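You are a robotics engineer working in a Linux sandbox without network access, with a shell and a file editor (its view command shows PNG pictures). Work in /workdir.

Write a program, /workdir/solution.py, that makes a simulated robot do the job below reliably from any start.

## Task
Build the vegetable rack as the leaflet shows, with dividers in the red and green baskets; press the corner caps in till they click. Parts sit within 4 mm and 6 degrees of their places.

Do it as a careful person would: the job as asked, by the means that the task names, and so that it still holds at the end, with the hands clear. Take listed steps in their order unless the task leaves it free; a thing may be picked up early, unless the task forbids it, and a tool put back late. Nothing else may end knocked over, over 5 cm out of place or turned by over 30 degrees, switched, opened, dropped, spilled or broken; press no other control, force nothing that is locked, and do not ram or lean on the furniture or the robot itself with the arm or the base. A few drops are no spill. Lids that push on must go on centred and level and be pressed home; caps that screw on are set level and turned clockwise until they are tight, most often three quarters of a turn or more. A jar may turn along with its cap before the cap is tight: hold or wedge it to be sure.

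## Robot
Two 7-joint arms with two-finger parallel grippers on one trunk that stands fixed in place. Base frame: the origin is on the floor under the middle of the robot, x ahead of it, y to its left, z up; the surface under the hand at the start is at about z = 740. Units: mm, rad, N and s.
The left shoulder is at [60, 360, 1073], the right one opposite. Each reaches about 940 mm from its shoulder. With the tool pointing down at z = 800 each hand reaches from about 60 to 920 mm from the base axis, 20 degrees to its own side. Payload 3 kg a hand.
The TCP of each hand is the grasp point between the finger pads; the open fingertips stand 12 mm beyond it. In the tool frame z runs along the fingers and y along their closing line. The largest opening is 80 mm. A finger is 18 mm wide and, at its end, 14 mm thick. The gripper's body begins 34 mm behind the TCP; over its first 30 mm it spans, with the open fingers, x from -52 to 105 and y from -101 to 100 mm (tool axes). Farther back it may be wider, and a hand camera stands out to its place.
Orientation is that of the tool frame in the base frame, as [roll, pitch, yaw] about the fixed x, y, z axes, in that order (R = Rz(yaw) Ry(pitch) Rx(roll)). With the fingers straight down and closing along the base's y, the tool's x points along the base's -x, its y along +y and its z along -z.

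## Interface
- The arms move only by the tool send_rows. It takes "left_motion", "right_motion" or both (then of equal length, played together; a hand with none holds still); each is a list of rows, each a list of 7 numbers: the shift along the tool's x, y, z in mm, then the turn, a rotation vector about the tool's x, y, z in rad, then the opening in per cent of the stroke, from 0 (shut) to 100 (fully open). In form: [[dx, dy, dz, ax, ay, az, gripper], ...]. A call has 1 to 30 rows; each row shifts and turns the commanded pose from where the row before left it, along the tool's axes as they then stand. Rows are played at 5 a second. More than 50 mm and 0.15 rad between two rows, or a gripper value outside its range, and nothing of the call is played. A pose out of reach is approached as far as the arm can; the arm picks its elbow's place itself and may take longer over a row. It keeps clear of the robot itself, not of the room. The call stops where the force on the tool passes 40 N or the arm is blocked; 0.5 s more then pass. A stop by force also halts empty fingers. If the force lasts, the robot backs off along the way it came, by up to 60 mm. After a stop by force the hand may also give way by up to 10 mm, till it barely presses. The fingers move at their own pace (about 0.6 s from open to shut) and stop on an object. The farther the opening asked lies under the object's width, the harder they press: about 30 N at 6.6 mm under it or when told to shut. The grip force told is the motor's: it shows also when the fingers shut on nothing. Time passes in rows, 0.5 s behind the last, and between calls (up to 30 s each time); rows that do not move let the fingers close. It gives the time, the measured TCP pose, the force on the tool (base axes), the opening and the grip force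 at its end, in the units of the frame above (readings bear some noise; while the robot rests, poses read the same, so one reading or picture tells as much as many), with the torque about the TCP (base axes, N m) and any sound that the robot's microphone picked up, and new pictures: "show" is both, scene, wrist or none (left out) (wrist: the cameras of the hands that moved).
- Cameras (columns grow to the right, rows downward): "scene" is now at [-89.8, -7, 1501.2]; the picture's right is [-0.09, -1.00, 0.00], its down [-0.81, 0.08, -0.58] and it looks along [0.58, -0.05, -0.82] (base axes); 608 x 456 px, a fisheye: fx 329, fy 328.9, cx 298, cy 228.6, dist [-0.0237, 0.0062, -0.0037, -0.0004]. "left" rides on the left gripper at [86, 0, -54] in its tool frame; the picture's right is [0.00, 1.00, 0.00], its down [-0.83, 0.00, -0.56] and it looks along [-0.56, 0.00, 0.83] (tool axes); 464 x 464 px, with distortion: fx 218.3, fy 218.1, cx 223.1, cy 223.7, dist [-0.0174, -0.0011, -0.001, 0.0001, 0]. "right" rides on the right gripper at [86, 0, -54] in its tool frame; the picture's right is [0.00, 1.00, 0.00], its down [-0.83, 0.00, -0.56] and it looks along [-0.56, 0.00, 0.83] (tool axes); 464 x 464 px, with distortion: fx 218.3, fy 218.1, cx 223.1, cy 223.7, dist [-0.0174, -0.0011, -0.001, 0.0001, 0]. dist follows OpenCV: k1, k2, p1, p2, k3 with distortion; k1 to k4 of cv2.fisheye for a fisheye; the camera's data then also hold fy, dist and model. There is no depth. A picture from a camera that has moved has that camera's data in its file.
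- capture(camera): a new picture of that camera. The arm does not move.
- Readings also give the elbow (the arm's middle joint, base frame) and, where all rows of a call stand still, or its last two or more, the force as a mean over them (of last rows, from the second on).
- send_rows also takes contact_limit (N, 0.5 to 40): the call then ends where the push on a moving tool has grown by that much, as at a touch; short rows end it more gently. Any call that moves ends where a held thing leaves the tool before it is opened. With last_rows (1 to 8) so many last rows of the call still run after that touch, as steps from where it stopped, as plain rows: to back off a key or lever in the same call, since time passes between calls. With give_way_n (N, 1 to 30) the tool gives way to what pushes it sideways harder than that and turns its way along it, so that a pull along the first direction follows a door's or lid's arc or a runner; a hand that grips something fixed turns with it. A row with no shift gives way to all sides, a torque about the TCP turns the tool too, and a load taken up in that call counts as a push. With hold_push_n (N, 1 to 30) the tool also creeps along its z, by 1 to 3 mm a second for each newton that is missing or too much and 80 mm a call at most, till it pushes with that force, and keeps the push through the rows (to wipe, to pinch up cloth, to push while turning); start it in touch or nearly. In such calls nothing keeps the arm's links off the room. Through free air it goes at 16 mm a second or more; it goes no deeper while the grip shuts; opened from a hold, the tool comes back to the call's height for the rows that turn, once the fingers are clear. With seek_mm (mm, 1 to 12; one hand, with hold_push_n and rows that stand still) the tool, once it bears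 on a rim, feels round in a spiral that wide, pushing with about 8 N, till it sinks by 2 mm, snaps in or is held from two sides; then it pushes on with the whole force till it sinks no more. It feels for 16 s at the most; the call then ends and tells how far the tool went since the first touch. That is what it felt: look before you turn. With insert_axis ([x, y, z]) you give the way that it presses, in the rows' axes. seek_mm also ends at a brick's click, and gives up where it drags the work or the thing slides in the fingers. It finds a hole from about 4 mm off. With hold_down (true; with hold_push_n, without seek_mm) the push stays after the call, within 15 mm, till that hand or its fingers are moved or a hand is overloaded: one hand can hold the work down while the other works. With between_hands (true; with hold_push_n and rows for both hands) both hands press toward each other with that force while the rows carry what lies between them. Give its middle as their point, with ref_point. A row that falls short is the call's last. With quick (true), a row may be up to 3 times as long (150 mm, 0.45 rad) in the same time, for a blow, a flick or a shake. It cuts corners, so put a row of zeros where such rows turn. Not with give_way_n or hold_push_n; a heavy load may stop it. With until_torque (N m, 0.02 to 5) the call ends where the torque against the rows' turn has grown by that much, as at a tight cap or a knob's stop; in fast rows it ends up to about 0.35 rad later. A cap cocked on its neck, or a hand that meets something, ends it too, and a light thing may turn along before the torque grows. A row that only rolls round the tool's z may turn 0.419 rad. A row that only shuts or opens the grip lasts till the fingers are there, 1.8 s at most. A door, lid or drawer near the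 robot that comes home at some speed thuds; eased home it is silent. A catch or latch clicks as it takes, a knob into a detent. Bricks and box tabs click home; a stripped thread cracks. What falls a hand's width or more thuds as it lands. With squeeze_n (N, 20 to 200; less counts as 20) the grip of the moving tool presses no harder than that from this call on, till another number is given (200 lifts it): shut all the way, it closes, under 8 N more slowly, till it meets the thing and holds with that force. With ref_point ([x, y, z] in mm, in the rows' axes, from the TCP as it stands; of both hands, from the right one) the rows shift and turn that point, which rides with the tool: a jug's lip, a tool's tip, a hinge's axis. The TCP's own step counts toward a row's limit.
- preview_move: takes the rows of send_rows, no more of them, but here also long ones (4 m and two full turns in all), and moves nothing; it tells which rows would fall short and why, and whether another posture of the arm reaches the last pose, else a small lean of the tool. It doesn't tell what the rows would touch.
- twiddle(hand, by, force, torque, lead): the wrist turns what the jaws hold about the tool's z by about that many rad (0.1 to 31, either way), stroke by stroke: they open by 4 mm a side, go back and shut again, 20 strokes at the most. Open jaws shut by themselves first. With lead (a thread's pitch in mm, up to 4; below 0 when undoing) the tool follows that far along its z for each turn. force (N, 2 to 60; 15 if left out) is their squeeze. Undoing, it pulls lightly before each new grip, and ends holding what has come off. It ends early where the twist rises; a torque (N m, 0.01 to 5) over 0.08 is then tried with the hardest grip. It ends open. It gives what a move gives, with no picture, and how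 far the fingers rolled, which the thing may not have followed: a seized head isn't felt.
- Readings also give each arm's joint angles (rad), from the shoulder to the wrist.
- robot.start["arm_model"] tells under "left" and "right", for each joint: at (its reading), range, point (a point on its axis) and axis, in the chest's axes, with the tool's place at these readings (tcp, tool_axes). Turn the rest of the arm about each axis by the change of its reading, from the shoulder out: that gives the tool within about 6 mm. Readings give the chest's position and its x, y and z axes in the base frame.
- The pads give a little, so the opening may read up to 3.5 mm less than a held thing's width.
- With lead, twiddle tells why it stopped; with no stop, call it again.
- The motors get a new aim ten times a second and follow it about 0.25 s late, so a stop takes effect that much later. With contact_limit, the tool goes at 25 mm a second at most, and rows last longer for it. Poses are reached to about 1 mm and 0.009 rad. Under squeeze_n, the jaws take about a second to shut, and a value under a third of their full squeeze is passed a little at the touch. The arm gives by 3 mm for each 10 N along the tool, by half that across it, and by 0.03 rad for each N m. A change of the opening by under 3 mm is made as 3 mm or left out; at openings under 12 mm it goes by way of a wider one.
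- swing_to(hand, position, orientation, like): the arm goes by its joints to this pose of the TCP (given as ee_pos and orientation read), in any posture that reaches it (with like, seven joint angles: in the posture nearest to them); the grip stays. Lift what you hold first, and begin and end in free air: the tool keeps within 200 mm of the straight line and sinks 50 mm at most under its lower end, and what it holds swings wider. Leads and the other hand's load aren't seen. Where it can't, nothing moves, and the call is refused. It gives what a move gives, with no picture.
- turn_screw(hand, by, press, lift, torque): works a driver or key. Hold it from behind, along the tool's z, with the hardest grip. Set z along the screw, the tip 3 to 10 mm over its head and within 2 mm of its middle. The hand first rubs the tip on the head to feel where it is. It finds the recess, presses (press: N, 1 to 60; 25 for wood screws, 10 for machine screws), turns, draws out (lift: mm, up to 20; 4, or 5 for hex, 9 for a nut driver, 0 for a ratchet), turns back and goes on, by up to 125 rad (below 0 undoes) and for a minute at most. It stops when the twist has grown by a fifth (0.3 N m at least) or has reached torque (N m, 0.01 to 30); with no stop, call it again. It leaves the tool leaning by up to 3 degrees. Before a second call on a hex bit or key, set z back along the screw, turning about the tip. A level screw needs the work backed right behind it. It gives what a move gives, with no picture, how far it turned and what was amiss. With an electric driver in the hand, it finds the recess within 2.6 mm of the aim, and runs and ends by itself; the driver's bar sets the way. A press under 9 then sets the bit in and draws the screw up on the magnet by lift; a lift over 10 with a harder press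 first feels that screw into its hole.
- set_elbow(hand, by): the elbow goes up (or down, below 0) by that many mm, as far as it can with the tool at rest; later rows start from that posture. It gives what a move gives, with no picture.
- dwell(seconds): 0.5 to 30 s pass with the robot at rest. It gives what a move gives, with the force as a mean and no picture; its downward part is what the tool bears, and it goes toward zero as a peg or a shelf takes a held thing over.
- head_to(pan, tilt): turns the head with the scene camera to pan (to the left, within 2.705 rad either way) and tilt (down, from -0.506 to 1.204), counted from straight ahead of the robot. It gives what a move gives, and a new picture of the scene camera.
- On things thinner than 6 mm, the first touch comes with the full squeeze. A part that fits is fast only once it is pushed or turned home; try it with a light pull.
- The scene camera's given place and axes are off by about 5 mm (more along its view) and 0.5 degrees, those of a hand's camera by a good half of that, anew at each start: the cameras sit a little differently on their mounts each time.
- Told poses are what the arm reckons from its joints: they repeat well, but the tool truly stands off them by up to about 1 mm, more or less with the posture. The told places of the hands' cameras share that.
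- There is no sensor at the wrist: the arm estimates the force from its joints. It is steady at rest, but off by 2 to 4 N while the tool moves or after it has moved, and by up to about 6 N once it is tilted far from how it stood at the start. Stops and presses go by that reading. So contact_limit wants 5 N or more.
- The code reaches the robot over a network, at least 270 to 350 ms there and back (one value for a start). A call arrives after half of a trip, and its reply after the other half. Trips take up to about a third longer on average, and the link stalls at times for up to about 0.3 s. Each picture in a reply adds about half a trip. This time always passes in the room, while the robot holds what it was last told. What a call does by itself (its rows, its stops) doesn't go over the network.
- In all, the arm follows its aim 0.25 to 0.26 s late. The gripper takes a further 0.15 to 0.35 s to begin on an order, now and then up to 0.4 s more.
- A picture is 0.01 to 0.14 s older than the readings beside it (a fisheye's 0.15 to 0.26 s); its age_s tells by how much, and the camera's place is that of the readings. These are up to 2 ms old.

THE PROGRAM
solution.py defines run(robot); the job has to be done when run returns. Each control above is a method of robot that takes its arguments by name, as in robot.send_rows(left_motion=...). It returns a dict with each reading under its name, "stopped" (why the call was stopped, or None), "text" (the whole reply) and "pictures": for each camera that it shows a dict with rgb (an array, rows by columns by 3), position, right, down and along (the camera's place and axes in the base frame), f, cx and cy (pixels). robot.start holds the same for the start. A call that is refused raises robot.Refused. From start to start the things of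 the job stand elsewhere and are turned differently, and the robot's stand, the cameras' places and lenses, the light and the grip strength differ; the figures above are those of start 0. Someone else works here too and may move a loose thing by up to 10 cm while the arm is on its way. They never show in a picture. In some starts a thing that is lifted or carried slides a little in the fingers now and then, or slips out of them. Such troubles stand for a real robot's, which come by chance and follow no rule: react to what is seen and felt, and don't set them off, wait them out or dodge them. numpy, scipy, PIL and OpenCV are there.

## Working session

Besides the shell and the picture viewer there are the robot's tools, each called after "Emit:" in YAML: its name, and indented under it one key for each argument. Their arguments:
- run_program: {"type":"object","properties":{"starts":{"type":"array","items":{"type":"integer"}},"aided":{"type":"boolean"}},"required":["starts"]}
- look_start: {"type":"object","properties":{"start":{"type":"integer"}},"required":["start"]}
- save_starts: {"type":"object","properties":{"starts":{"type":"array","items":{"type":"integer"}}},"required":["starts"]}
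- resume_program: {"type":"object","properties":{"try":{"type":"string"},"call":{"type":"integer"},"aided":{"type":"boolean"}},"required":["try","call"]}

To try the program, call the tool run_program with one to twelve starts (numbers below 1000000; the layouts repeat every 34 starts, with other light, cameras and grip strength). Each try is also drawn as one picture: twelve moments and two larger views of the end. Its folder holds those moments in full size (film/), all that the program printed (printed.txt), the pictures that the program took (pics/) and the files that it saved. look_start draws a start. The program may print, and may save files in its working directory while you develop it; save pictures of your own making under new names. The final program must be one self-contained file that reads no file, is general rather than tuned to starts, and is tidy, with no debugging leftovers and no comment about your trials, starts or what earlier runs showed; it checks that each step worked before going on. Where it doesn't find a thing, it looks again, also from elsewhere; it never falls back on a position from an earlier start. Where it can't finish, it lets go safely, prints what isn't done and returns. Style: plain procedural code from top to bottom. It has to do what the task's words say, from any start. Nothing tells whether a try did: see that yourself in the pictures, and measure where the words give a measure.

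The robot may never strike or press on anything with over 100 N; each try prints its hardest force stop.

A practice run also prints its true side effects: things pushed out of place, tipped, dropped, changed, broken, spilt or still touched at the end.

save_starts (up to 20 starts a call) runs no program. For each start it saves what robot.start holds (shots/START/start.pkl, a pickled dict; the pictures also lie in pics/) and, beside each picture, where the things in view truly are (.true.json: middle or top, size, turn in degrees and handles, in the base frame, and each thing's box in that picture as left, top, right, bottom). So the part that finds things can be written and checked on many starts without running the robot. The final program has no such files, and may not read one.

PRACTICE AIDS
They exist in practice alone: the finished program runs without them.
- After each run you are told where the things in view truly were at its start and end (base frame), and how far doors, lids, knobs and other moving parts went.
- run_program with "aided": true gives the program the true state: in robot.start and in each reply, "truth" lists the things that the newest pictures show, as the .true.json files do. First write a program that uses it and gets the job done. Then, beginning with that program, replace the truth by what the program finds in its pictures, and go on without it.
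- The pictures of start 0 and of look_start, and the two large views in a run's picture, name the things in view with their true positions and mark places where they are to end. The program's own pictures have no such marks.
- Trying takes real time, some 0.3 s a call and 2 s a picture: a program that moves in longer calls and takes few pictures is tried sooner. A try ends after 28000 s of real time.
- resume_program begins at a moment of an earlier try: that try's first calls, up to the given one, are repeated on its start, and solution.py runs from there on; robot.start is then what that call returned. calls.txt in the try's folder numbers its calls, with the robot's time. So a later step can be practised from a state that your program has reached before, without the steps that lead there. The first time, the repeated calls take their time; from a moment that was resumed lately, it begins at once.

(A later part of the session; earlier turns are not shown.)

```bash
cd /workdir/dev; ls -la; wc -l a_shapes.py b_vision.py c_arms.py d_survey.py e_plan.py f_job.py; cat f_job.py
```

```text
total 404
drwxr-xr-x 3 agent agent  4096 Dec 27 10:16 .
drwxr-xr-x 9 agent agent  4096 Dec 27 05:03 ..
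-rw-r--r-- 1 agent agent  8028 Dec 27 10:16 a_shapes.py
-rwxr-xr-x 1 agent agent   113 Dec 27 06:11 b.sh
-rw-r--r-- 1 agent agent 20341 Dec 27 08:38 b_vision.py
-rwxr-xr-x 1 agent agent   167 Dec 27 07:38 bd.sh
-rw-r--r-- 1 agent agent 10745 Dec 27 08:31 c_arms.py
-rw-r--r-- 1 agent agent  1436 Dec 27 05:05 cam.py
-rw-r--r-- 1 agent agent  8868 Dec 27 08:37 d_survey.py
-rw-r--r-- 1 agent agent  1182 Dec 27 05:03 e1.py
-rw-r--r-- 1 agent agent  1242 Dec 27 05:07 e2.py
-rw-r--r-- 1 agent agent  2873 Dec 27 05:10 e3.py
-rw-r--r-- 1 agent agent   971 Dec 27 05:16 e4.py
-rw-r--r-- 1 agent agent  4899 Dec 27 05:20 e5.py
-rw-r--r-- 1 agent agent  9642 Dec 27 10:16 e_plan.py
-rw-r--r-- 1 agent agent   262 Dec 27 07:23 ed.py
-rw-r--r-- 1 agent agent 18942 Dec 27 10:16 f_job.py
-rw-r--r-- 1 agent agent  1563 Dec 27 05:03 lib0.py
-rw-r--r-- 1 agent agent  2562 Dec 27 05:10 lib1.py
-rwxr-xr-x 1 agent agent   107 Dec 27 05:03 mk.sh
-rw-r--r-- 1 agent agent   455 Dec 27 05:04 mont.py
-rw-r--r-- 1 agent agent  2125 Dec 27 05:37 mounts.pkl
-rwxr-xr-x 1 agent agent   292 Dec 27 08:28 nl.sh
-rw-r--r-- 1 agent agent   861 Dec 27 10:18 o1.txt
-rw-r--r-- 1 agent agent   829 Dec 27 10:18 o2.txt
drwxr-xr-x 2 agent agent  4096 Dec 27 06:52 old1
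-rw-r--r-- 1 agent agent   779 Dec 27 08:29 slips.py
-rw-r--r-- 1 agent agent  1342 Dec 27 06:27 sm.py
-rw-r--r-- 1 agent agent   477 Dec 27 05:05 t1.py
-rw-r--r-- 1 agent agent  1177 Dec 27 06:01 t10.py
-rw-r--r-- 1 agent agent   469 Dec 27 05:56 t11.py
-rw-r--r-- 1 agent agent  1385 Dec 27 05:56 t12.py
-rw-r--r-- 1 agent agent   934 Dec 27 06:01 t13.py
-rw-r--r-- 1 agent agent   618 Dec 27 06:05 t14.py
-rw-r--r-- 1 agent agent  1578 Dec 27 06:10 t15.py
-rw-r--r-- 1 agent agent   654 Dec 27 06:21 t16.py
-rw-r--r-- 1 agent agent  1043 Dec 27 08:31 t17.py
-rw-r--r-- 1 agent agent   732 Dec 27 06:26 t18.py
-rw-r--r-- 1 agent agent   736 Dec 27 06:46 t19.py
-rw-r--r-- 1 agent agent  3986 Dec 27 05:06 t2.py
-rw-r--r-- 1 agent agent   559 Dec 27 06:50 t20.py
-rw-r--r-- 1 agent agent  1110 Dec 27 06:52 t21.py
-rw-r--r-- 1 agent agent   406 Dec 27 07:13 t22.py
-rw-r--r-- 1 agent agent  1112 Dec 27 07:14 t23.py
-rw-r--r-- 1 agent agent  1129 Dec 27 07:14 t24.py
-rw-r--r-- 1 agent agent   708 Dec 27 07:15 t25.py
-rw-r--r-- 1 agent agent   577 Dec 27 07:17 t26.py
-rw-r--r-- 1 agent agent  1813 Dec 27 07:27 t27.py
-rw-r--r-- 1 agent agent   675 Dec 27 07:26 t28.py
-rw-r--r-- 1 agent agent   539 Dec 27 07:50 t29.py
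-rw-r--r-- 1 agent agent  1900 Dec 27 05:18 t3.py
-rw-r--r-- 1 agent agent   347 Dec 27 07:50 t30.py
-rw-r--r-- 1 agent agent   747 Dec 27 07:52 t31.py
-rw-r--r-- 1 agent agent   778 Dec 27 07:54 t32.py
-rw-r--r-- 1 agent agent   302 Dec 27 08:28 t33.py
-rw-r--r-- 1 agent agent   415 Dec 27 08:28 t34.py
-rw-r--r-- 1 agent agent   829 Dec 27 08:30 t35.py
-rw-r--r-- 1 agent agent  1284 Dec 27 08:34 t36.py
-rw-r--r-- 1 agent agent   894 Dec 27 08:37 t37.py
-rw-r--r-- 1 agent agent   563 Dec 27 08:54 t38.py
-rw-r--r-- 1 agent agent   549 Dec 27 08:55 t39.py
-rw-r--r-- 1 agent agent   980 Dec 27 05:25 t4.py
-rw-r--r-- 1 agent agent   735 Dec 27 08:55 t40.py
-rw-r--r-- 1 agent agent  1086 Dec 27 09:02 t41.py
-rw-r--r-- 1 agent agent  2731 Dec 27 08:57 t42.py
-rw-r--r-- 1 agent agent   596 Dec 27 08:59 t43.py
-rw-r--r-- 1 agent agent   406 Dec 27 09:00 t44.py
-rw-r--r-- 1 agent agent   444 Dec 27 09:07 t45.py
-rw-r--r-- 1 agent agent   801 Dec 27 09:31 t46.py
-rw-r--r-- 1 agent agent  1893 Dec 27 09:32 t47.py
-rw-r--r-- 1 agent agent   676 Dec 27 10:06 t48.py
-rw-r--r-- 1 agent agent   601 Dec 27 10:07 t49.py
-rw-r--r-- 1 agent agent   676 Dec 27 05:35 t5.py
-rw-r--r-- 1 agent agent  1899 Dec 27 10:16 t50.py
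-rw-r--r-- 1 agent agent   495 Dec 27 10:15 t51.py
-rw-r--r-- 1 agent agent   496 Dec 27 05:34 t6.py
-rw-r--r-- 1 agent agent   383 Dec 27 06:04 t7.py
-rw-r--r-- 1 agent agent  1679 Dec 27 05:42 t8.py
-rw-r--r-- 1 agent agent  1447 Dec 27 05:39 t9.py
-rw-r--r-- 1 agent agent  2630 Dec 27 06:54 tl.py
-rw-r--r-- 1 agent agent  1886 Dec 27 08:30 tp.py
-rw-r--r-- 1 agent agent  1194 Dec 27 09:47 y_drop.py
-rw-r--r-- 1 agent agent   514 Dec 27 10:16 y_seek.py
-rw-r--r-- 1 agent agent  1206 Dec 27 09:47 y_tmp.py
-rw-r--r-- 1 agent agent  2039 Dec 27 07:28 z_debug.py
  205 a_shapes.py
  370 b_vision.py
  253 c_arms.py
  179 d_survey.py
  161 e_plan.py
  407 f_job.py
 1575 total


# ---------------------------------------------------------------- moving one part

def holds(cell, plan):
    least, most = plan["how"]["width"]
    return cell["opening"][plan["hand"]] == 0 and least < jaw_width(cell, plan["hand"]) < most


def pick_up(cell, plan):
    """Look closely at the part, and take hold of it where it is now."""
    hand, how, part = plan["hand"], plan["how"], plan["part"]
    kind = part["kind"]
    cell["busy"], cell["opening"][hand] = hand, how["opening"]
    travel(cell, hand, shifted(tool_poses(plan)[0], how["lookout"] * Z))
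    T, quality = settle([look(cell, hand)], kind, part["pose"], 6, all_but(cell, part))
    log("PRE", kind, round(quality, 2), T[:3, 3] - part["pose"][:3, 3], check(kind, T))
    if quality > SURE:
        part["pose"] = T
    elif quality < 0.3 or not part["searched"]:
        raise Hitch(f"the {NAMES[kind]} wasn't seen where it had been")
    plan["origin"], goal = part["pose"], tool_poses(plan)[0]
    follow(cell, hand, [shifted(goal, (how["lookout"] - 10) * Z), goal], 5.0, contact_limit=9)
    if distance(tool_pose(cell, hand), goal) > 4:
        lift(cell, hand, 5)
        follow(cell, hand, [goal], 5.0, contact_limit=11)
    if distance(tool_pose(cell, hand), goal) < 4:
        set_jaws(cell, hand, 0)
    if not holds(cell, plan):
        log("NOTE missed", distance(tool_pose(cell, hand), goal), jaw_width(cell, hand))
        cell["failed"][hand].append(goal)
        raise Hitch(f"the {NAMES[kind]} wasn't gripped")


def take_aim(cell, plan):
    """With the part above its seat: measure how it lies in the hand and where the rack stands."""
    part, base, view = plan["part"], plan["seat"]["base"], look(cell, plan["hand"])
    kind, expected, closing = part["kind"], view["tool"] @ plan["held"], view["tool"][:3, 1]
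    if not holds(cell, plan):
        raise Hitch(f"the {NAMES[kind]} slipped out")
    level = unit(np.cross(Z, closing))
    axes, part["pose"], bar = np.column_stack([level, closing, np.cross(level, closing)]), expected, LIKELY
    for slip in plan["how"]["slips"]:
        T, quality = fit([view], kind, expected, slip, (), axes)
        if quality > bar:
            part["pose"] = T
        bar = max(bar, 0.65, quality + 0.15)
        if bar > 0.95:
            break
    log("HELD", kind, round(max(bar - .15, 0), 2), (inverse(view["tool"]) @ part["pose"] - plan["held"])[:3, 3], turn_of(inverse(view["tool"]) @ part["pose"] @ inverse(plan["held"])), check(kind, part["pose"]))
    plan["held"] = inverse(view["tool"]) @ part["pose"]
    if base["kind"] in BASKETS and kind not in BASKETS:
        T, quality = fit([view], base["kind"], base["pose"], [6, 6, 2, 0.008, 0.008, 0.03], all_but(cell, base))
        log("RACK", base["kind"], round(quality, 2), T[:3, 3] - base["pose"][:3, 3], round(heading(T) - heading(base["pose"]), 3), check(base["kind"], T))
        if quality < 0.5:
            raise Hitch("the rack wasn't seen where it had been")
        shift_rack(cell, base, T)


def tool_over(plan, height):
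    """The tool's pose that has the held part this high above its seat."""
    return shifted(seat_pose(plan["seat"]), height * Z) @ plan["turn"] @ inverse(plan["held"])


def height_left(cell, plan):
    return (tool_pose(cell, plan["hand"]) @ plan["held"] - seat_pose(plan["seat"]))[2, 3]


def carry(cell, plan):
    follow(cell, plan["hand"], carrying_way(cell, plan, tool_pose(cell, plan["hand"]), tool_over(plan, 0)))


def feel_for_hole(cell, hand):
    """With the held part resting on its seat's rim: feel round till it sinks in."""
    down = -tool_pose(cell, hand)[2, :3]
    play(cell, hand, [[0] * 7] * 5, hold_push_n=9, seek_mm=7, insert_axis=down.tolist())


def insert(cell, plan):
    """Carry the held part to its seat and push it home.

    If it meets the rim, the hole is felt for; if that fails too, the grip is trusted in place of the picture.
    """
    hand, part, depth = plan["hand"], plan["part"], plan["how"]["depth"]
    carry(cell, plan)
    for feel, trust_grip in ((False, False), (True, False), (True, True), (True, False)):
        aim = tool_over(plan, 0)
        take_aim(cell, plan)
        if distance(aim, tool_over(plan, 0)) > 5:
            follow(cell, hand, [tool_over(plan, depth + 16)])
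            take_aim(cell, plan)
        if trust_grip:
            plan["held"] = inverse(plan["grip"])
        follow(cell, hand, [tool_over(plan, max(depth + 12, height_left(cell, plan) * trust_grip))], 15.0)
        touched = follow(cell, hand, [tool_over(plan, -9)], 4.0, contact_limit=8)
        if feel and touched and height_left(cell, plan) > depth - 7:
            log("NOTE feel", height_left(cell, plan).round(1))
            feel_for_hole(cell, hand)
        left = height_left(cell, plan)
        log("DOWN", part["kind"], feel, touched, left.round(1))
        if left < depth - 7 and (touched or left > -7):
            if plan["seat"]["base"]["kind"] and (left > 2.5 or part["kind"] == "cap"):
                lift(cell, hand, -max(left, 0) - 9, 3.0, contact_limit=18)
                log("PUSH", height_left(cell, plan).round(1), cell["clicks"])
            part["pose"] = seat_pose(plan["seat"]) @ plan["turn"]
            return
        lift(cell, hand, max(depth - left, 0) + 16)
    raise Hitch(f"the {NAMES[part['kind']]} won't go in")


def let_go(cell, plan):
    set_jaws(cell, plan["hand"], plan["how"]["opening"])
    lift(cell, plan["hand"], 50)


def press_cap(cell, hand, cap):
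    """Press a cap with the tips of the shut fingers until it clicks."""
    clicks, above = cell["clicks"], tool_pose(cell, hand)
    set_jaws(cell, hand, 0)
    follow(cell, hand, [shifted(above, cap["pose"][:3, 3] + 28 * Z - apply(above, 10 * Z))])
    for force in (20, 32):
        if cell["clicks"] == clicks:
            lift(cell, hand, -27, 3.0, contact_limit=force)
            lift(cell, hand, 12)
    follow(cell, hand, [above])
    log("NOTE pressed", cell["clicks"] - clicks)


def look_across(cell, hand, T):
    """A picture of an upright divider's face."""
    poses = np.array([hanging(T[:3, 3] + 75 * Z, heading(T) + side * np.pi / 2) for side in (-1, 1)])
    return look_from(cell, hand, poses[abs(about_shoulder(hand, poses)[:, 3] + 0.4).argmin()], T[:3, 3])


def sits_home(cell, views, part):
    T, agreement = fit(views, part["kind"], part["pose"], [3, 3, 8, 0.03, 0.03, 0.02], all_but(cell, part))
    off = inverse(part["pose"]) @ T
    log("HOME", part["kind"], round(agreement, 2), off[:3, 3], turn_of(off), check(part["kind"], T))
    return agreement > 0.5 and abs(off[2, 3]) < 3.5 and np.hypot(*off[:2, 3]) < 6 and off[2, 2] > np.cos(0.08)


def deliver(cell, plan):
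    """Put the held part in its seat, let go, and see that a part of the rack sits as it should."""
    hand, part, seat, clicks = plan["hand"], plan["part"], plan["seat"], cell["clicks"]
    insert(cell, plan)
    let_go(cell, plan)
    if seat["base"]["kind"]:
        if part["kind"] == "cap" and cell["clicks"] == clicks:
            press_cap(cell, hand, part)
        view = look_across(cell, hand, part["pose"]) if part["kind"] == "divider" else look(cell, hand)
        if not (sits_home(cell, [view], part) or sits_home(cell, views_round(cell, part["pose"][:3, 3] - 20 * Z), part)):
            raise Hitch(f"the {NAMES[part['kind']]} doesn't sit in its place")
        part["fitted"] = seat["filled"] = True


def find_again(cell, part, spot):
    """Find the rack and a part that has got away. As that may stand anywhere, the arms keep higher meanwhile."""
    cell["parts"], cell["allowance"] = all_but(cell, part), 70
    persist(find_rack, cell)
    persist(search, cell, part["kind"], [spot])
    cell["allowance"] = 0


def recover(cell, plan):
    """After a hitch: set down what the hand still holds, and find the rack and the part anew."""
    hand, part = plan["hand"], plan["part"]
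    spot = part["pose"][:3, 3]
    if holds(cell, plan):
        cell["failed"][hand].append(tool_poses(plan)[1])
        spot = plan["origin"][:3, 3]
        try:
            insert(cell, dict(plan, seat=spot_seat(plan["origin"]), turn=np.eye(4)))
        except Hitch:
            if holds(cell, plan):
                lift(cell, hand, TABLE - tool_pose(cell, hand)[2, 3], 5.0, contact_limit=8)
    if cell["opening"][hand] == 0:
        spot = (tool_pose(cell, hand) @ plan["held"])[:3, 3]
    with contextlib.suppress(Hitch):
        let_go(cell, plan)
    find_again(cell, part, spot)


def transfer(cell, parts, seats, liking=no_liking):
    """Bring one of the parts into one of the seats. Returns whether there was a way to."""
    plan = choose(cell, parts, seats, liking)
    if plan:
        try:
            pick_up(cell, plan)
            deliver(cell, plan)
        except Hitch as hitch:
            log("HITCH", hitch)
            recover(cell, plan)
            raise
    return bool(plan)


def persist(action, *arguments):
    """Do the action, beginning again after each hitch."""
    for _ in range(7):
        try:
            return action(*arguments)
        except Hitch as hitch:
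            print(f"Trying again, as {hitch}.")
    raise Failure("a step keeps going wrong")


# ---------------------------------------------------------------- parts that lie awkwardly

def stands(cell, kind):
    """Seats in the holders that stand empty; a cap fits into the ring of a post."""
    shape = "divider" if kind == "divider" else "post"
    heights, outline = padded(relief(cell), 0), box_points(HOLDERS[shape], 4.0)
    poses = [holder["pose"] for holder in cell["holders"] if holder["kind"] == shape
             and heights[map_cells(apply(holder["pose"], outline))].max() < HOLDER_TOP + 3]
    return [spot_seat(pose([*T[:2, 3], RING_TOP]) if kind == "cap" else T) for T in poses]


def rate_stops(cell, kind, stops, seats):
    """Note at each place to set a part down at how awkward the way on from there to a seat is."""
    for stop in stops:
        onward = best_plan(cell, [dict(kind=kind, pose=seat_pose(stop))], seats, no_liking, HANDLING[kind])
        stop["onward"] = 10 + min(onward["cost"], 60)
    return stops


def way_on(part, seat):
    return seat.get("onward", 0)


def regrip(cell, parts, seats):
    """Stand a post or cap in a ring, so that another grip gets it to a seat."""
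    kind = parts[0]["kind"]
    return transfer(cell, parts, rate_stops(cell, kind, stands(cell, kind), seats), way_on)


def hand_over(cell, parts, seats):
    """Pick up a flat divider or an upturned cap, and pass it to the other hand, which takes it to a seat."""
    kind, middle = parts[0]["kind"], parts_of(cell, "red")[0]["pose"][1, 3]
    meetings = [spot_seat(pose([x, middle, z], yaw * Z) @ shown)
                for x, z, yaw in grid((420, 500), (1020, 1180), span(0.4, 0.4)) for shown in PASSING[kind]["shown"]]
    plan = giving = choose(cell, parts, meetings, how=PASSING[kind])
    if not giving:
        return False
    giver, part, stops = giving["hand"], giving["part"], rate_stops(cell, kind, stands(cell, kind), seats)
    try:
        pick_up(cell, giving)
        carry(cell, giving)
        follow(cell, giver, [tool_over(giving, 0)])
        part["pose"], cell["waiting"] = tool_pose(cell, giver) @ giving["held"], giver
        taking = choose(cell, [part], seats + stops, way_on)
        if not taking:
            raise Hitch(f"the other hand can't take the {kind}")
        pick_up(cell, taking)
        plan = taking
        set_jaws(cell, giver, giving["how"]["opening"])
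        follow(cell, giver, [tool_pose(cell, giver) @ pose(-110 * Z)])
        cell["waiting"], plan["origin"] = None, seat_pose([*stops, plan["seat"]][0])
        park(cell, giver)
        deliver(cell, plan)
    except Hitch as hitch:
        log("HITCH", hitch)
        if cell["waiting"] and plan is giving:
            set_jaws(cell, other_hand(giver), 40)
            park(cell, other_hand(giver))
        cell["waiting"] = None
        recover(cell, plan)
        raise
    return True


def sweep(cell, parts, seats):
    """Push a part that no grip gets at into the open, with the shut fingers."""
    part, rack = parts[0], parts_of(cell, "red")[0]["pose"][:2, 3]
    kind, middle, rest = part["kind"], part["pose"][:3, 3], relief(cell, part)
    cloud, maps, options = apply(part["pose"], SHAPES[kind]["cloud"]), clearances(relief(cell)), []
    for spin, hand in itertools.product(SPINS, SIDES):
        way = spin[:3, 0]
        rear = shifted(spin, [*(middle + way * ((cloud - middle) @ way).min())[:2], cloud[:, 2].min()])
        end = (middle + 70 * way)[:2] - rack
        costs = grip_costs(cell, hand, SWEEPING, kind, rear, maps, 0)[0]
        costs += np.maximum(abs(end + [75, 0]) - [135, 360], 0).sum() / 2 - min(np.linalg.norm(end / [1, 1.2]), 240) / 4
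        if rise_needed(rest, cloud + np.arange(10, 80, 10)[:, None, None] * way).max() < 4:
            options += [(cost + z, hand, way, rear @ grip) for cost, (grip, z) in zip(costs, SWEEPING["grips"])
                        if z < np.ptp(cloud[:, 2])]
    fingers, body = padded(rest, 0), padded(np.maximum(rest, BOARD), 3)
    for cost, hand, way, start in sorted(options, key=lambda option: option[0]):
        path = np.array([shifted(start, gone * way) for gone in range(0, 101, 20)])
        if np.isfinite(cost) and max(rise_needed(fingers, carried(path, finger_cloud(0))).max(),
                                     rise_needed(body, carried(path, HAND_CLOUD)).max()) < 0:
            log("NOTE sweep", hand, round(cost, 1), way, start[:3, 3], start[:3, 2])
            make_room(cell, hand)
            cell["opening"][hand] = 0
            travel(cell, hand, shifted(start, 35 * Z))
            with contextlib.suppress(Hitch):
                if not follow(cell, hand, [start], 5.0, contact_limit=9):
                    follow(cell, hand, [path[-1]], 5.0, contact_limit=9)
                lift(cell, hand, 50)
            find_again(cell, part, middle + 70 * way)
            return True
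    return False


def pick_cost(cell, cap, maps):
    return min(grip_costs(cell, hand, HANDLING["cap"], "cap", cap["pose"], maps, 35).min() for hand in SIDES)


def boxed_in(cell, limit=8):
    """The caps that the finished rack would make hard to get at, and those of them that are easier to take now."""
    heights = cell["fixtures"].copy()
    tower = box_points(box(-116, 116, -71, 71, 0, RACK_TOP - RED_RIM), 3.0)
    add_to_map(heights, apply(parts_of(cell, "red")[0]["pose"], tower))
    maps, caps, free = [clearances(h) for h in (cell["fixtures"], relief(cell), heights)], [], []
    for cap in loose(cell, "cap"):
        at_best, now, at_last = (pick_cost(cell, cap, margins) for margins in maps)
        if at_last > at_best + 2:
            caps.append(cap)
            if now < min(limit, at_last):
                free.append(cap)
    return caps, free


def make_way(cell, last_chance):
    """Move a cap that the rack would box in to the farthest empty ring."""
    rack, caps = parts_of(cell, "red")[0]["pose"], boxed_in(cell, 40 if last_chance else 8)[1]
    rings = [ring for ring in stands(cell, "cap") if distance(seat_pose(ring), rack) > 240]
    transfer(cell, caps, rings, lambda cap, ring: -distance(seat_pose(ring), rack) / 15)


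# ---------------------------------------------------------------- the leaflet's steps

STEPS = (("divider", "red"), ("post", "red"), ("yellow", "red"), ("post", "yellow"),
         ("green", "yellow"), ("divider", "green"), ("cap", "green"))


def seats_on(basket, kind):
    if kind in BASKETS:
        places = [pose((POST_BODY + BASKET_HEIGHT) * Z)]
    elif kind == "divider":
        places = [pose([x, 0, DIVIDER_HALF[2] - BASKET_FLOOR], np.pi / 2 * Z) for x in SLOTS]
    else:
        places = [pose([x, y, POST_BODY / 2 if kind == "post" else 0]) for x, y in SOCKETS]
    return [dict(base=basket, local=place, filled=False) for place in places]


def loose(cell, kind):
    return [part for part in parts_of(cell, kind) if not part["fitted"]]


def gap(T, parts, default=0):
    return min([distance(T, part["pose"]) for part in parts], default=default)


def fit_one(cell, kind, seats, caps_matter):
    """Fill one of the seats: with a part that has strayed, else with one that is in a stray's way, else with any.

    Seats next to a stray or a cap that would be boxed in are filled last.
    """
    caps, free = boxed_in(cell) if caps_matter else ([], [])
    parts = loose(cell, kind)
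    strays = [part for part in parts if part["searched"]]
    beside = [part for part in parts if not part["searched"] and gap(part["pose"], strays, np.inf) < 140]

    def liking(part, seat):
        hemmed_in = caps if part["searched"] else caps + strays
        taking = -distance(part["pose"], seat["base"]["pose"]) if free else gap(part["pose"], hemmed_in)
        return (taking - gap(seat_pose(seat), hemmed_in)) / 15

    direct = functools.partial(transfer, liking=liking)
    ways = [direct] + [regrip] * (kind in ("post", "cap")) + [hand_over] * (kind in PASSING)
    options = [*itertools.product(ways, [strays]), (direct, beside), (sweep, strays),
               *itertools.product(ways + [sweep], [parts])]
    if not any(chosen and way(cell, chosen, seats) for way, chosen in options):
        raise Failure(f"no grip gets a {NAMES[kind]} to its place")
    if not any(seat["filled"] for seat in seats):
        raise Hitch(f"the {NAMES[kind]} needs a new grip")


def do_step(cell, kind, carrier):
    seats, caps_matter = seats_on(parts_of(cell, carrier)[0], kind), (kind, carrier) == ("post", "red")
    while seats:
        persist(fit_one, cell, kind, seats, caps_matter)
        seats = [seat for seat in seats if not seat["filled"]]
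        if caps_matter:
            persist(make_way, cell, len(seats) < 2)


def run(robot):
    cell = dict(robot=robot, reading=robot.start, parts=[], holders=[], clicks=0, busy=None, waiting=None, allowance=0,
                fixtures=np.full(MAP_SIZE, 1020, np.float32), opening=dict.fromkeys(SIDES, 80),
                mounts=dict.fromkeys(SIDES, np.eye(4)), failed={hand: [] for hand in SIDES})
    steps = list(STEPS)
    try:
        persist(survey, cell)
        _pickle.dump({k: v for k, v in cell.items() if k in ("mounts", "parts", "holders")} | dict(fixtures=cell["fixtures"].astype(np.int16)), open("survey.pkl", "wb"))
        while steps:
            do_step(cell, *steps[0])
            steps.pop(0)
        print(f"The rack is built; {cell['clicks']} clicks were heard.")
    except (Failure, robot.Refused) as trouble:
        left_over = ", ".join(f"{NAMES[kind]}{'s' * (kind not in BASKETS)} on the {NAMES[carrier]}"
                              for kind, carrier in steps)
        print(f"Stopped, as {trouble}. Not done: {left_over}.")
    for hand in SIDES:
        try:
            park(cell, hand)
        except (Hitch, robot.Refused) as trouble:
            print(f"The {hand} arm isn't parked, as {trouble}.")
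```

```bash
cd /workdir/dev; cat c_arms.py; cat y_seek.py; cat z_debug.py; cat b.sh mk.sh nl.sh
```

```text
# ---------------------------------------------------------------- the arms' geometry

SIDES = dict(left=1, right=-1)
DOWN = pose(turn=np.pi * Y)
EASY_STRETCH = 700.0
PARKED = [-0.85, -0.45, 0, 2.33, 0, 1.27, -0.35]
HAND_CLOUD = np.vstack([box_points(solid, 14.0) for solid in HAND_BOXES])


def shoulder(hand):
    return np.array([60.0, SIDES[hand] * 360.0, 1073.0])


def hanging(position, yaw=0.0, lean=0.0):
    """A pose with the fingers pointing down, or leaning towards the camera's side."""
    return pose(position, yaw * Z) @ pose(turn=lean * Y) @ DOWN


def finger_cloud(width):
    return np.vstack([box_points(solid, 4.0) for solid in finger_boxes(width)])


def wrist_centres(hand, poses):
    axis = poses[:, :3, 2]
    flange = poses[:, :3, 3] - 207 * axis
    back = shoulder(hand) - flange
    return flange + 88 * unit(back - (back * axis).sum(1, keepdims=True) * axis)


def stretch(hand, poses):
    return np.linalg.norm(wrist_centres(hand, poses) - shoulder(hand), axis=1)


def forearm_points(hand, poses):
    """Points along the forearm's axis, with the elbow up."""
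    wrists, length = wrist_centres(hand, poses), stretch(hand, poses)[:, None]
    back = (shoulder(hand) - wrists) / length
    cosine = np.clip((length ** 2 + 393 ** 2 - 327 ** 2) / (2 * 393 * length), -1, 1)
    along = cosine * back + np.sqrt(1 - cosine ** 2) * unit(Z - back * back[:, 2:])
    return wrists[:, None] + along[:, None] * np.arange(0, 300, 60)[:, None]


def about_shoulder(hand, poses):
    """Poses as radius, bearing, height, the last joint's roll and the tool's lean (two numbers)."""
    x, y, _ = (poses[:, :3, 3] - shoulder(hand)).T
    bearing = np.arctan2(y, x)
    turns = Rotation.from_rotvec(-bearing[:, None] * Z) * Rotation.from_matrix(poses[:, :3, :3])
    axis = turns.apply(Z)
    lean = unit(np.cross(-Z, axis)) * np.arccos(np.clip(-axis[:, 2:], -1, 1))
    ahead = (Rotation.from_rotvec(-lean) * turns).apply(-X)
    roll = (SIDES[hand] * np.arctan2(ahead[:, 1], ahead[:, 0]) + 3.93) % (2 * np.pi) - 3.93
    return np.column_stack([np.hypot(x, y), bearing, poses[:, 2, 3], roll, lean[:, :2]])


def arc(hand, start, goal, widest):
    """Poses from start to goal round the shoulder, within a radius, rolling the way that the last joint can."""
    a, b = about_shoulder(hand, np.array([start, goal]))
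    corners = [a, np.append(min(a[0], widest), a[1:]), np.append(min(b[0], widest), b[1:]), b]
    stations = [a]
    for a, b in zip(corners, corners[1:]):
        length = np.linalg.norm((b - a) * [1, max(a[0], b[0]), 1, 280, 280, 280])
        stations += list(np.linspace(a, b, int(np.ceil(length / 38)) + 1)[1:])
    return np.array([pose(shoulder(hand) * [1, 1, 0], bearing * Z) @ pose([radius, 0, z], [*lean, 0])
                     @ hanging([0, 0, 0], SIDES[hand] * roll) for radius, bearing, z, roll, *lean in stations])


def within_reach(hand, T, pivot):
    """T, leaned about the pivot just enough to be easy for the arm."""
    axis = unit(np.cross(Z, T[:3, 3] - shoulder(hand)))
    poses = np.array([pose(pivot, lean * axis) @ shifted(T, -np.array(pivot))
                      for lean in sorted(span(0.7, 0.05), key=abs)])
    return poses[np.maximum(abs(stretch(hand, poses) - 475), 205).argmin()]


# ---------------------------------------------------------------- keeping clear

MAP_CORNER, MAP_SIZE, MAP_CELL = np.array([0, -800]), (600, 800), 2.0


def map_cells(points):
    cells = np.round((points[..., :2] - MAP_CORNER) / MAP_CELL).astype(int)
    return tuple(np.moveaxis(np.clip(cells, 0, np.array(MAP_SIZE) - 1), -1, 0))


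def add_to_map(heights, points):
    np.maximum.at(heights, map_cells(points), points[:, 2])


def rims(cell):
    """The heights of the rack's baskets so far."""
    return [part["pose"][2, 3] for part in cell["parts"] if part["fitted"] and part["kind"] in BASKETS]


def relief(cell, skip=None):
    """A map of how high the things on the table stand, and a hand that waits to pass something on."""
    heights = cell["fixtures"].copy()
    if cell["waiting"]:
        cloud = np.vstack([HAND_CLOUD, finger_cloud(jaw_width(cell, cell["waiting"]))])
        add_to_map(heights, apply(tool_pose(cell, cell["waiting"]), cloud))
    for part in cell["parts"]:
        if part is not skip:
            add_to_map(heights, apply(part["pose"], SHAPES[part["kind"]]["cloud"]))
    return heights


def backdrop(view, centre):
    """A map of the pale things that rise behind the board: the leaflet and the wall."""
    points = np.column_stack([grid(*map(range, MAP_SIZE)) * MAP_CELL + MAP_CORNER, np.full(np.prod(MAP_SIZE), TABLE)])
    paleness = sample(layers(view, "post")[0], project(view, points))
    usual = np.median(paleness[np.linalg.norm(points[:, :2] - centre[:2], axis=1) < 300])
    pale = ((paleness > usual + 1.6) & (points[:, 0] > centre[0] + 80)).reshape(MAP_SIZE).astype(np.uint8)
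    pale = cv2.morphologyEx(pale, cv2.MORPH_OPEN, np.ones((5, 5)))
    pale = np.maximum.accumulate(cv2.morphologyEx(pale, cv2.MORPH_CLOSE, np.ones((35, 35))), axis=0)
    return np.float32(pale * np.minimum(TABLE + 30 + 4 * MAP_CELL * np.cumsum(pale, axis=0), 1020))


def padded(heights, margin):
    """The map with everything on it grown by the margin."""
    cells = max(round(margin / MAP_CELL), 1)
    square = np.ones((2 * int(0.42 * cells) + 1,) * 2)
    diamond = cv2.getStructuringElement(cv2.MORPH_CROSS, (3, 3))
    return cv2.dilate(cv2.dilate(heights, square), diamond, iterations=cells - int(0.42 * cells)) + margin


def rise_needed(heights, points):
    """How far each set of points has to rise to lie above the map."""
    return (heights[map_cells(points)] - points[..., 2]).max(1)


def carried(poses, cloud):
    return cloud @ poses[:, :3, :3].transpose(0, 2, 1) + poses[:, None, :3, 3]


def route(cell, hand, start, goal, load=None, held=None):
    """Poses from start to goal that keep the arm, and a load at its pose in the hand, above everything."""
    heights = np.maximum(relief(cell, load), RED_RIM) + cell["allowance"]
    near, far = padded(heights, 22), padded(heights, 85)
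    cloud = [HAND_CLOUD, finger_cloud(50)]
    if load:
        cloud.append(apply(held, SHAPES[load["kind"]]["cloud"]))
    ways = []
    for widest in (2000, 760, 720, 680, 640, 600):
        poses = arc(hand, start, goal, widest)
        needed = poses[:, 2, 3] + np.maximum(rise_needed(near, carried(poses, np.vstack(cloud))),
                                             rise_needed(far, forearm_points(hand, poses)))
        ridge = np.minimum(np.maximum.accumulate(needed), np.maximum.accumulate(needed[::-1])[::-1])
        poses[:, 2, 3] = np.maximum(poses[:, 2, 3], maximum_filter1d(ridge, 3))
        ways.append((stretch(hand, poses).max(), poses))
        if ways[-1][0] < EASY_STRETCH:
            break
    return [start, *min(ways, key=lambda way: round(way[0] / 3))[1], goal]


# ---------------------------------------------------------------- moving and looking

class Hitch(Exception):
    """A step went wrong in a way that calls for a fresh look and another try."""


class Failure(Exception):
    """The job can't be finished."""


def tool_pose(cell, hand):
    T = pose(cell["reading"][hand + "_ee_pos"])
    T[:3, :3] = Rotation.from_euler("xyz", cell["reading"][hand + "_orientation"]).as_matrix()
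    return T


def jaw_width(cell, hand):
    return cell["reading"][hand + "_gripper_width"]


def rows_through(poses, opening, step=45.0, turn=0.145):
    rows = []
    for change in (inverse(A) @ B for A, B in zip(poses, poses[1:])):
        shift, spin = change[:3, 3], turn_of(change)
        count = int(np.ceil(max(np.linalg.norm(shift) / step, np.linalg.norm(spin) / turn) - 1e-3))
        rows += [[*Rotation.from_rotvec(-spin * k / count).apply(shift / count), *spin / count, opening / 0.8]
                 for k in range(count)]
    return np.array(rows).tolist()


def play(cell, hand, rows, **options):
    """Play the rows. Returns whether they ended at a touch; anything else that stops them is a hitch."""
    for first in range(0, len(rows), 30):
        reading = cell["robot"].send_rows(**{hand + "_motion": rows[first:first + 30]}, show="none", **options)
        cell["reading"] = reading
        cell["clicks"] += len(re.findall("heard.*(snap|click)", reading["text"]))
        if "as much as was asked" in (reading["stopped"] or ""):
            return True
        if reading["stopped"] or "out of reach" in reading["text"]:
            raise Hitch(f"the {hand} arm stopped: {reading['stopped'] or 'out of reach'}")
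    return False


def follow(cell, hand, poses, step=45.0, **options):
    return play(cell, hand, rows_through([tool_pose(cell, hand), *poses], cell["opening"][hand], step), **options)


def lift(cell, hand, by, step=45.0, **options):
    return follow(cell, hand, [shifted(tool_pose(cell, hand), by * Z)], step, **options)


def set_jaws(cell, hand, opening):
    if opening != cell["opening"][hand]:
        cell["opening"][hand] = opening
        play(cell, hand, [[0, 0, 0, 0, 0, 0, opening / 0.8]])


def travel(cell, hand, goal):
    follow(cell, hand, route(cell, hand, tool_pose(cell, hand), goal))


def other_hand(hand):
    return "left" if hand == "right" else "right"


def park(cell, hand):
    """Take the arm to its side of the table, and straighten out its posture there."""
    spot = hanging([330, SIDES[hand] * 670, 1150], SIDES[hand] * 0.5)
    if distance(spot, tool_pose(cell, hand)) > 20:
        travel(cell, hand, spot)
    if np.abs(np.subtract(cell["reading"][hand + "_joint angles"], PARKED)[:3]).max() > 0.9:
        angles = Rotation.from_matrix(spot[:3, :3]).as_euler("xyz")
        with contextlib.suppress(cell["robot"].Refused):
            cell["reading"] = cell["robot"].swing_to(
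                hand=hand, position=spot[:3, 3].tolist(), orientation=angles.tolist(), like=PARKED)


def make_room(cell, hand):
    """Get the other arm out of this one's way."""
    if not cell["waiting"]:
        park(cell, other_hand(hand))


def look(cell, camera):
    picture = cell["robot"].capture(camera=camera)["pictures"][camera]
    if camera == "scene":
        return make_view(picture)
    return make_view(picture, cell["mounts"][camera], tool_pose(cell, camera), jaw_width(cell, camera), max(rims(cell)))


def look_from(cell, hand, T, target):
    """Go to the pose, or as near as is safe and easy while still facing the target, and take a picture."""
    make_room(cell, hand)
    cell["opening"][hand], start = 80, tool_pose(cell, hand)
    for _ in range(3):
        way = route(cell, hand, start, within_reach(hand, T, target))
        T = shifted(T, (way[-2] - way[-1])[:3, 3])
    follow(cell, hand, way[:-1])
    return look(cell, hand)


# ======== development only: spoilt aim ========
_take_aim = take_aim
_rng = np.random.default_rng(1)
def take_aim(cell, plan):
    plan["held"] = plan.pop("true_held", plan["held"])
    _take_aim(cell, plan)
    if "err" not in plan:
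        a = _rng.uniform(0, 6.3); plan["err"] = 4.8 * np.array([np.cos(a), np.sin(a), 0]); log("NOTE spoil", plan["err"])
    tool = tool_pose(cell, plan["hand"])
    plan["true_held"] = plan["held"]
    plan["held"] = inverse(tool) @ shifted(tool @ plan["held"], plan["err"])


# ======== development only ========
import pickle as _pickle, time as _time
_LOG = open('log.txt', 'w'); _REC = []
def log(*a): print(*a, file=_LOG, flush=True)
np.set_printoptions(precision=2, suppress=True, linewidth=200)
_TRUTH = [None]
def check(kind, T):
    things = [t for t in _TRUTH[0] or [] if kind in t['name']]
    if not things: return ''
    c = apply(T, [0, 0, -25 if kind in BASKETS else 1.5 if kind == 'cap' else 0])
    t = min(things, key=lambda t: np.linalg.norm(c - t['centre']))
    return f"| err {c - t['centre']} tilt {np.degrees(np.arccos(min(1, abs(T[2, 2])))):.0f}/{t['tilt']}"
class _Spy:
    def __init__(s, robot): s.r = robot; s.start = robot.start; s.Refused = robot.Refused; s.n = 0; s.last = robot.start
    def __getattr__(s, name):
        def call(**k):
            r = getattr(s.r, name)(**k); s.n += 1
            h = 'left' if 'left_motion' in k else 'right' if 'right_motion' in k else k.get('hand')
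            extra = [l[:160] for l in r['text'].split('\n') if not l.startswith(('left_', 'right_', 'time', 'chest', 'head', 'truth', 'left joints', 'right joints', 'pictures'))]
            if 'left_ee_pos' in r: s.last = r
            if name == 'send_rows':
                log(s.n, h[0], len(k[h + '_motion']), k.get('contact_limit', ''), 't', r['time'], r[h + '_ee_pos'], r[h + '_orientation'], 'F', r[h + '_ft_force'], 'w', r[h + '_gripper_width'], 'q', np.array(r[h + '_joint angles']), *extra)
            elif name != 'preview_move': log(s.n, name, k.get('camera', ''), *extra[:2])
            if r.get('pictures'): _TRUTH[0] = r.get('truth')
            for c in r.get('pictures', {}):
                _REC.append(dict(tag='', n=s.n, cam=c, truth=r.get('truth'), **{a: b for a, b in s.last.items() if a.startswith(('left_', 'right_'))}))
                _pickle.dump(_REC, open('rec.pkl', 'wb'))
            return r
        return call
_run = run
def run(robot):
    t = _time.time()
    try: _run(_Spy(robot))
    finally: log('cpu', _time.process_time(), 'real', _time.time() - t)
#!/bin/bash
cd /workdir/dev; ./mk.sh a_shapes.py b_vision.py c_arms.py d_survey.py e_plan.py f_job.py z_debug.py
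#!/bin/bash
cd /workdir/dev; cat "$@" > ../solution.py; python3 -m py_compile ../solution.py && echo built
#!/bin/bash
# non-call lines of a log: nl.sh run [tail]
grep -n -v "^[0-9]* \(l\|r\|capture\|swing_to\|head_to\) " /workdir/runs/$1/log.txt | grep -v ":FIND\|:CAL" | tail -${2:-20} | sed 's/np.float64//g; s/array//g; s/np.True_/T/g; s/np.False_/F/g; s/  */ /g; s/[()]//g' | cut -c1-${3:-250}
```

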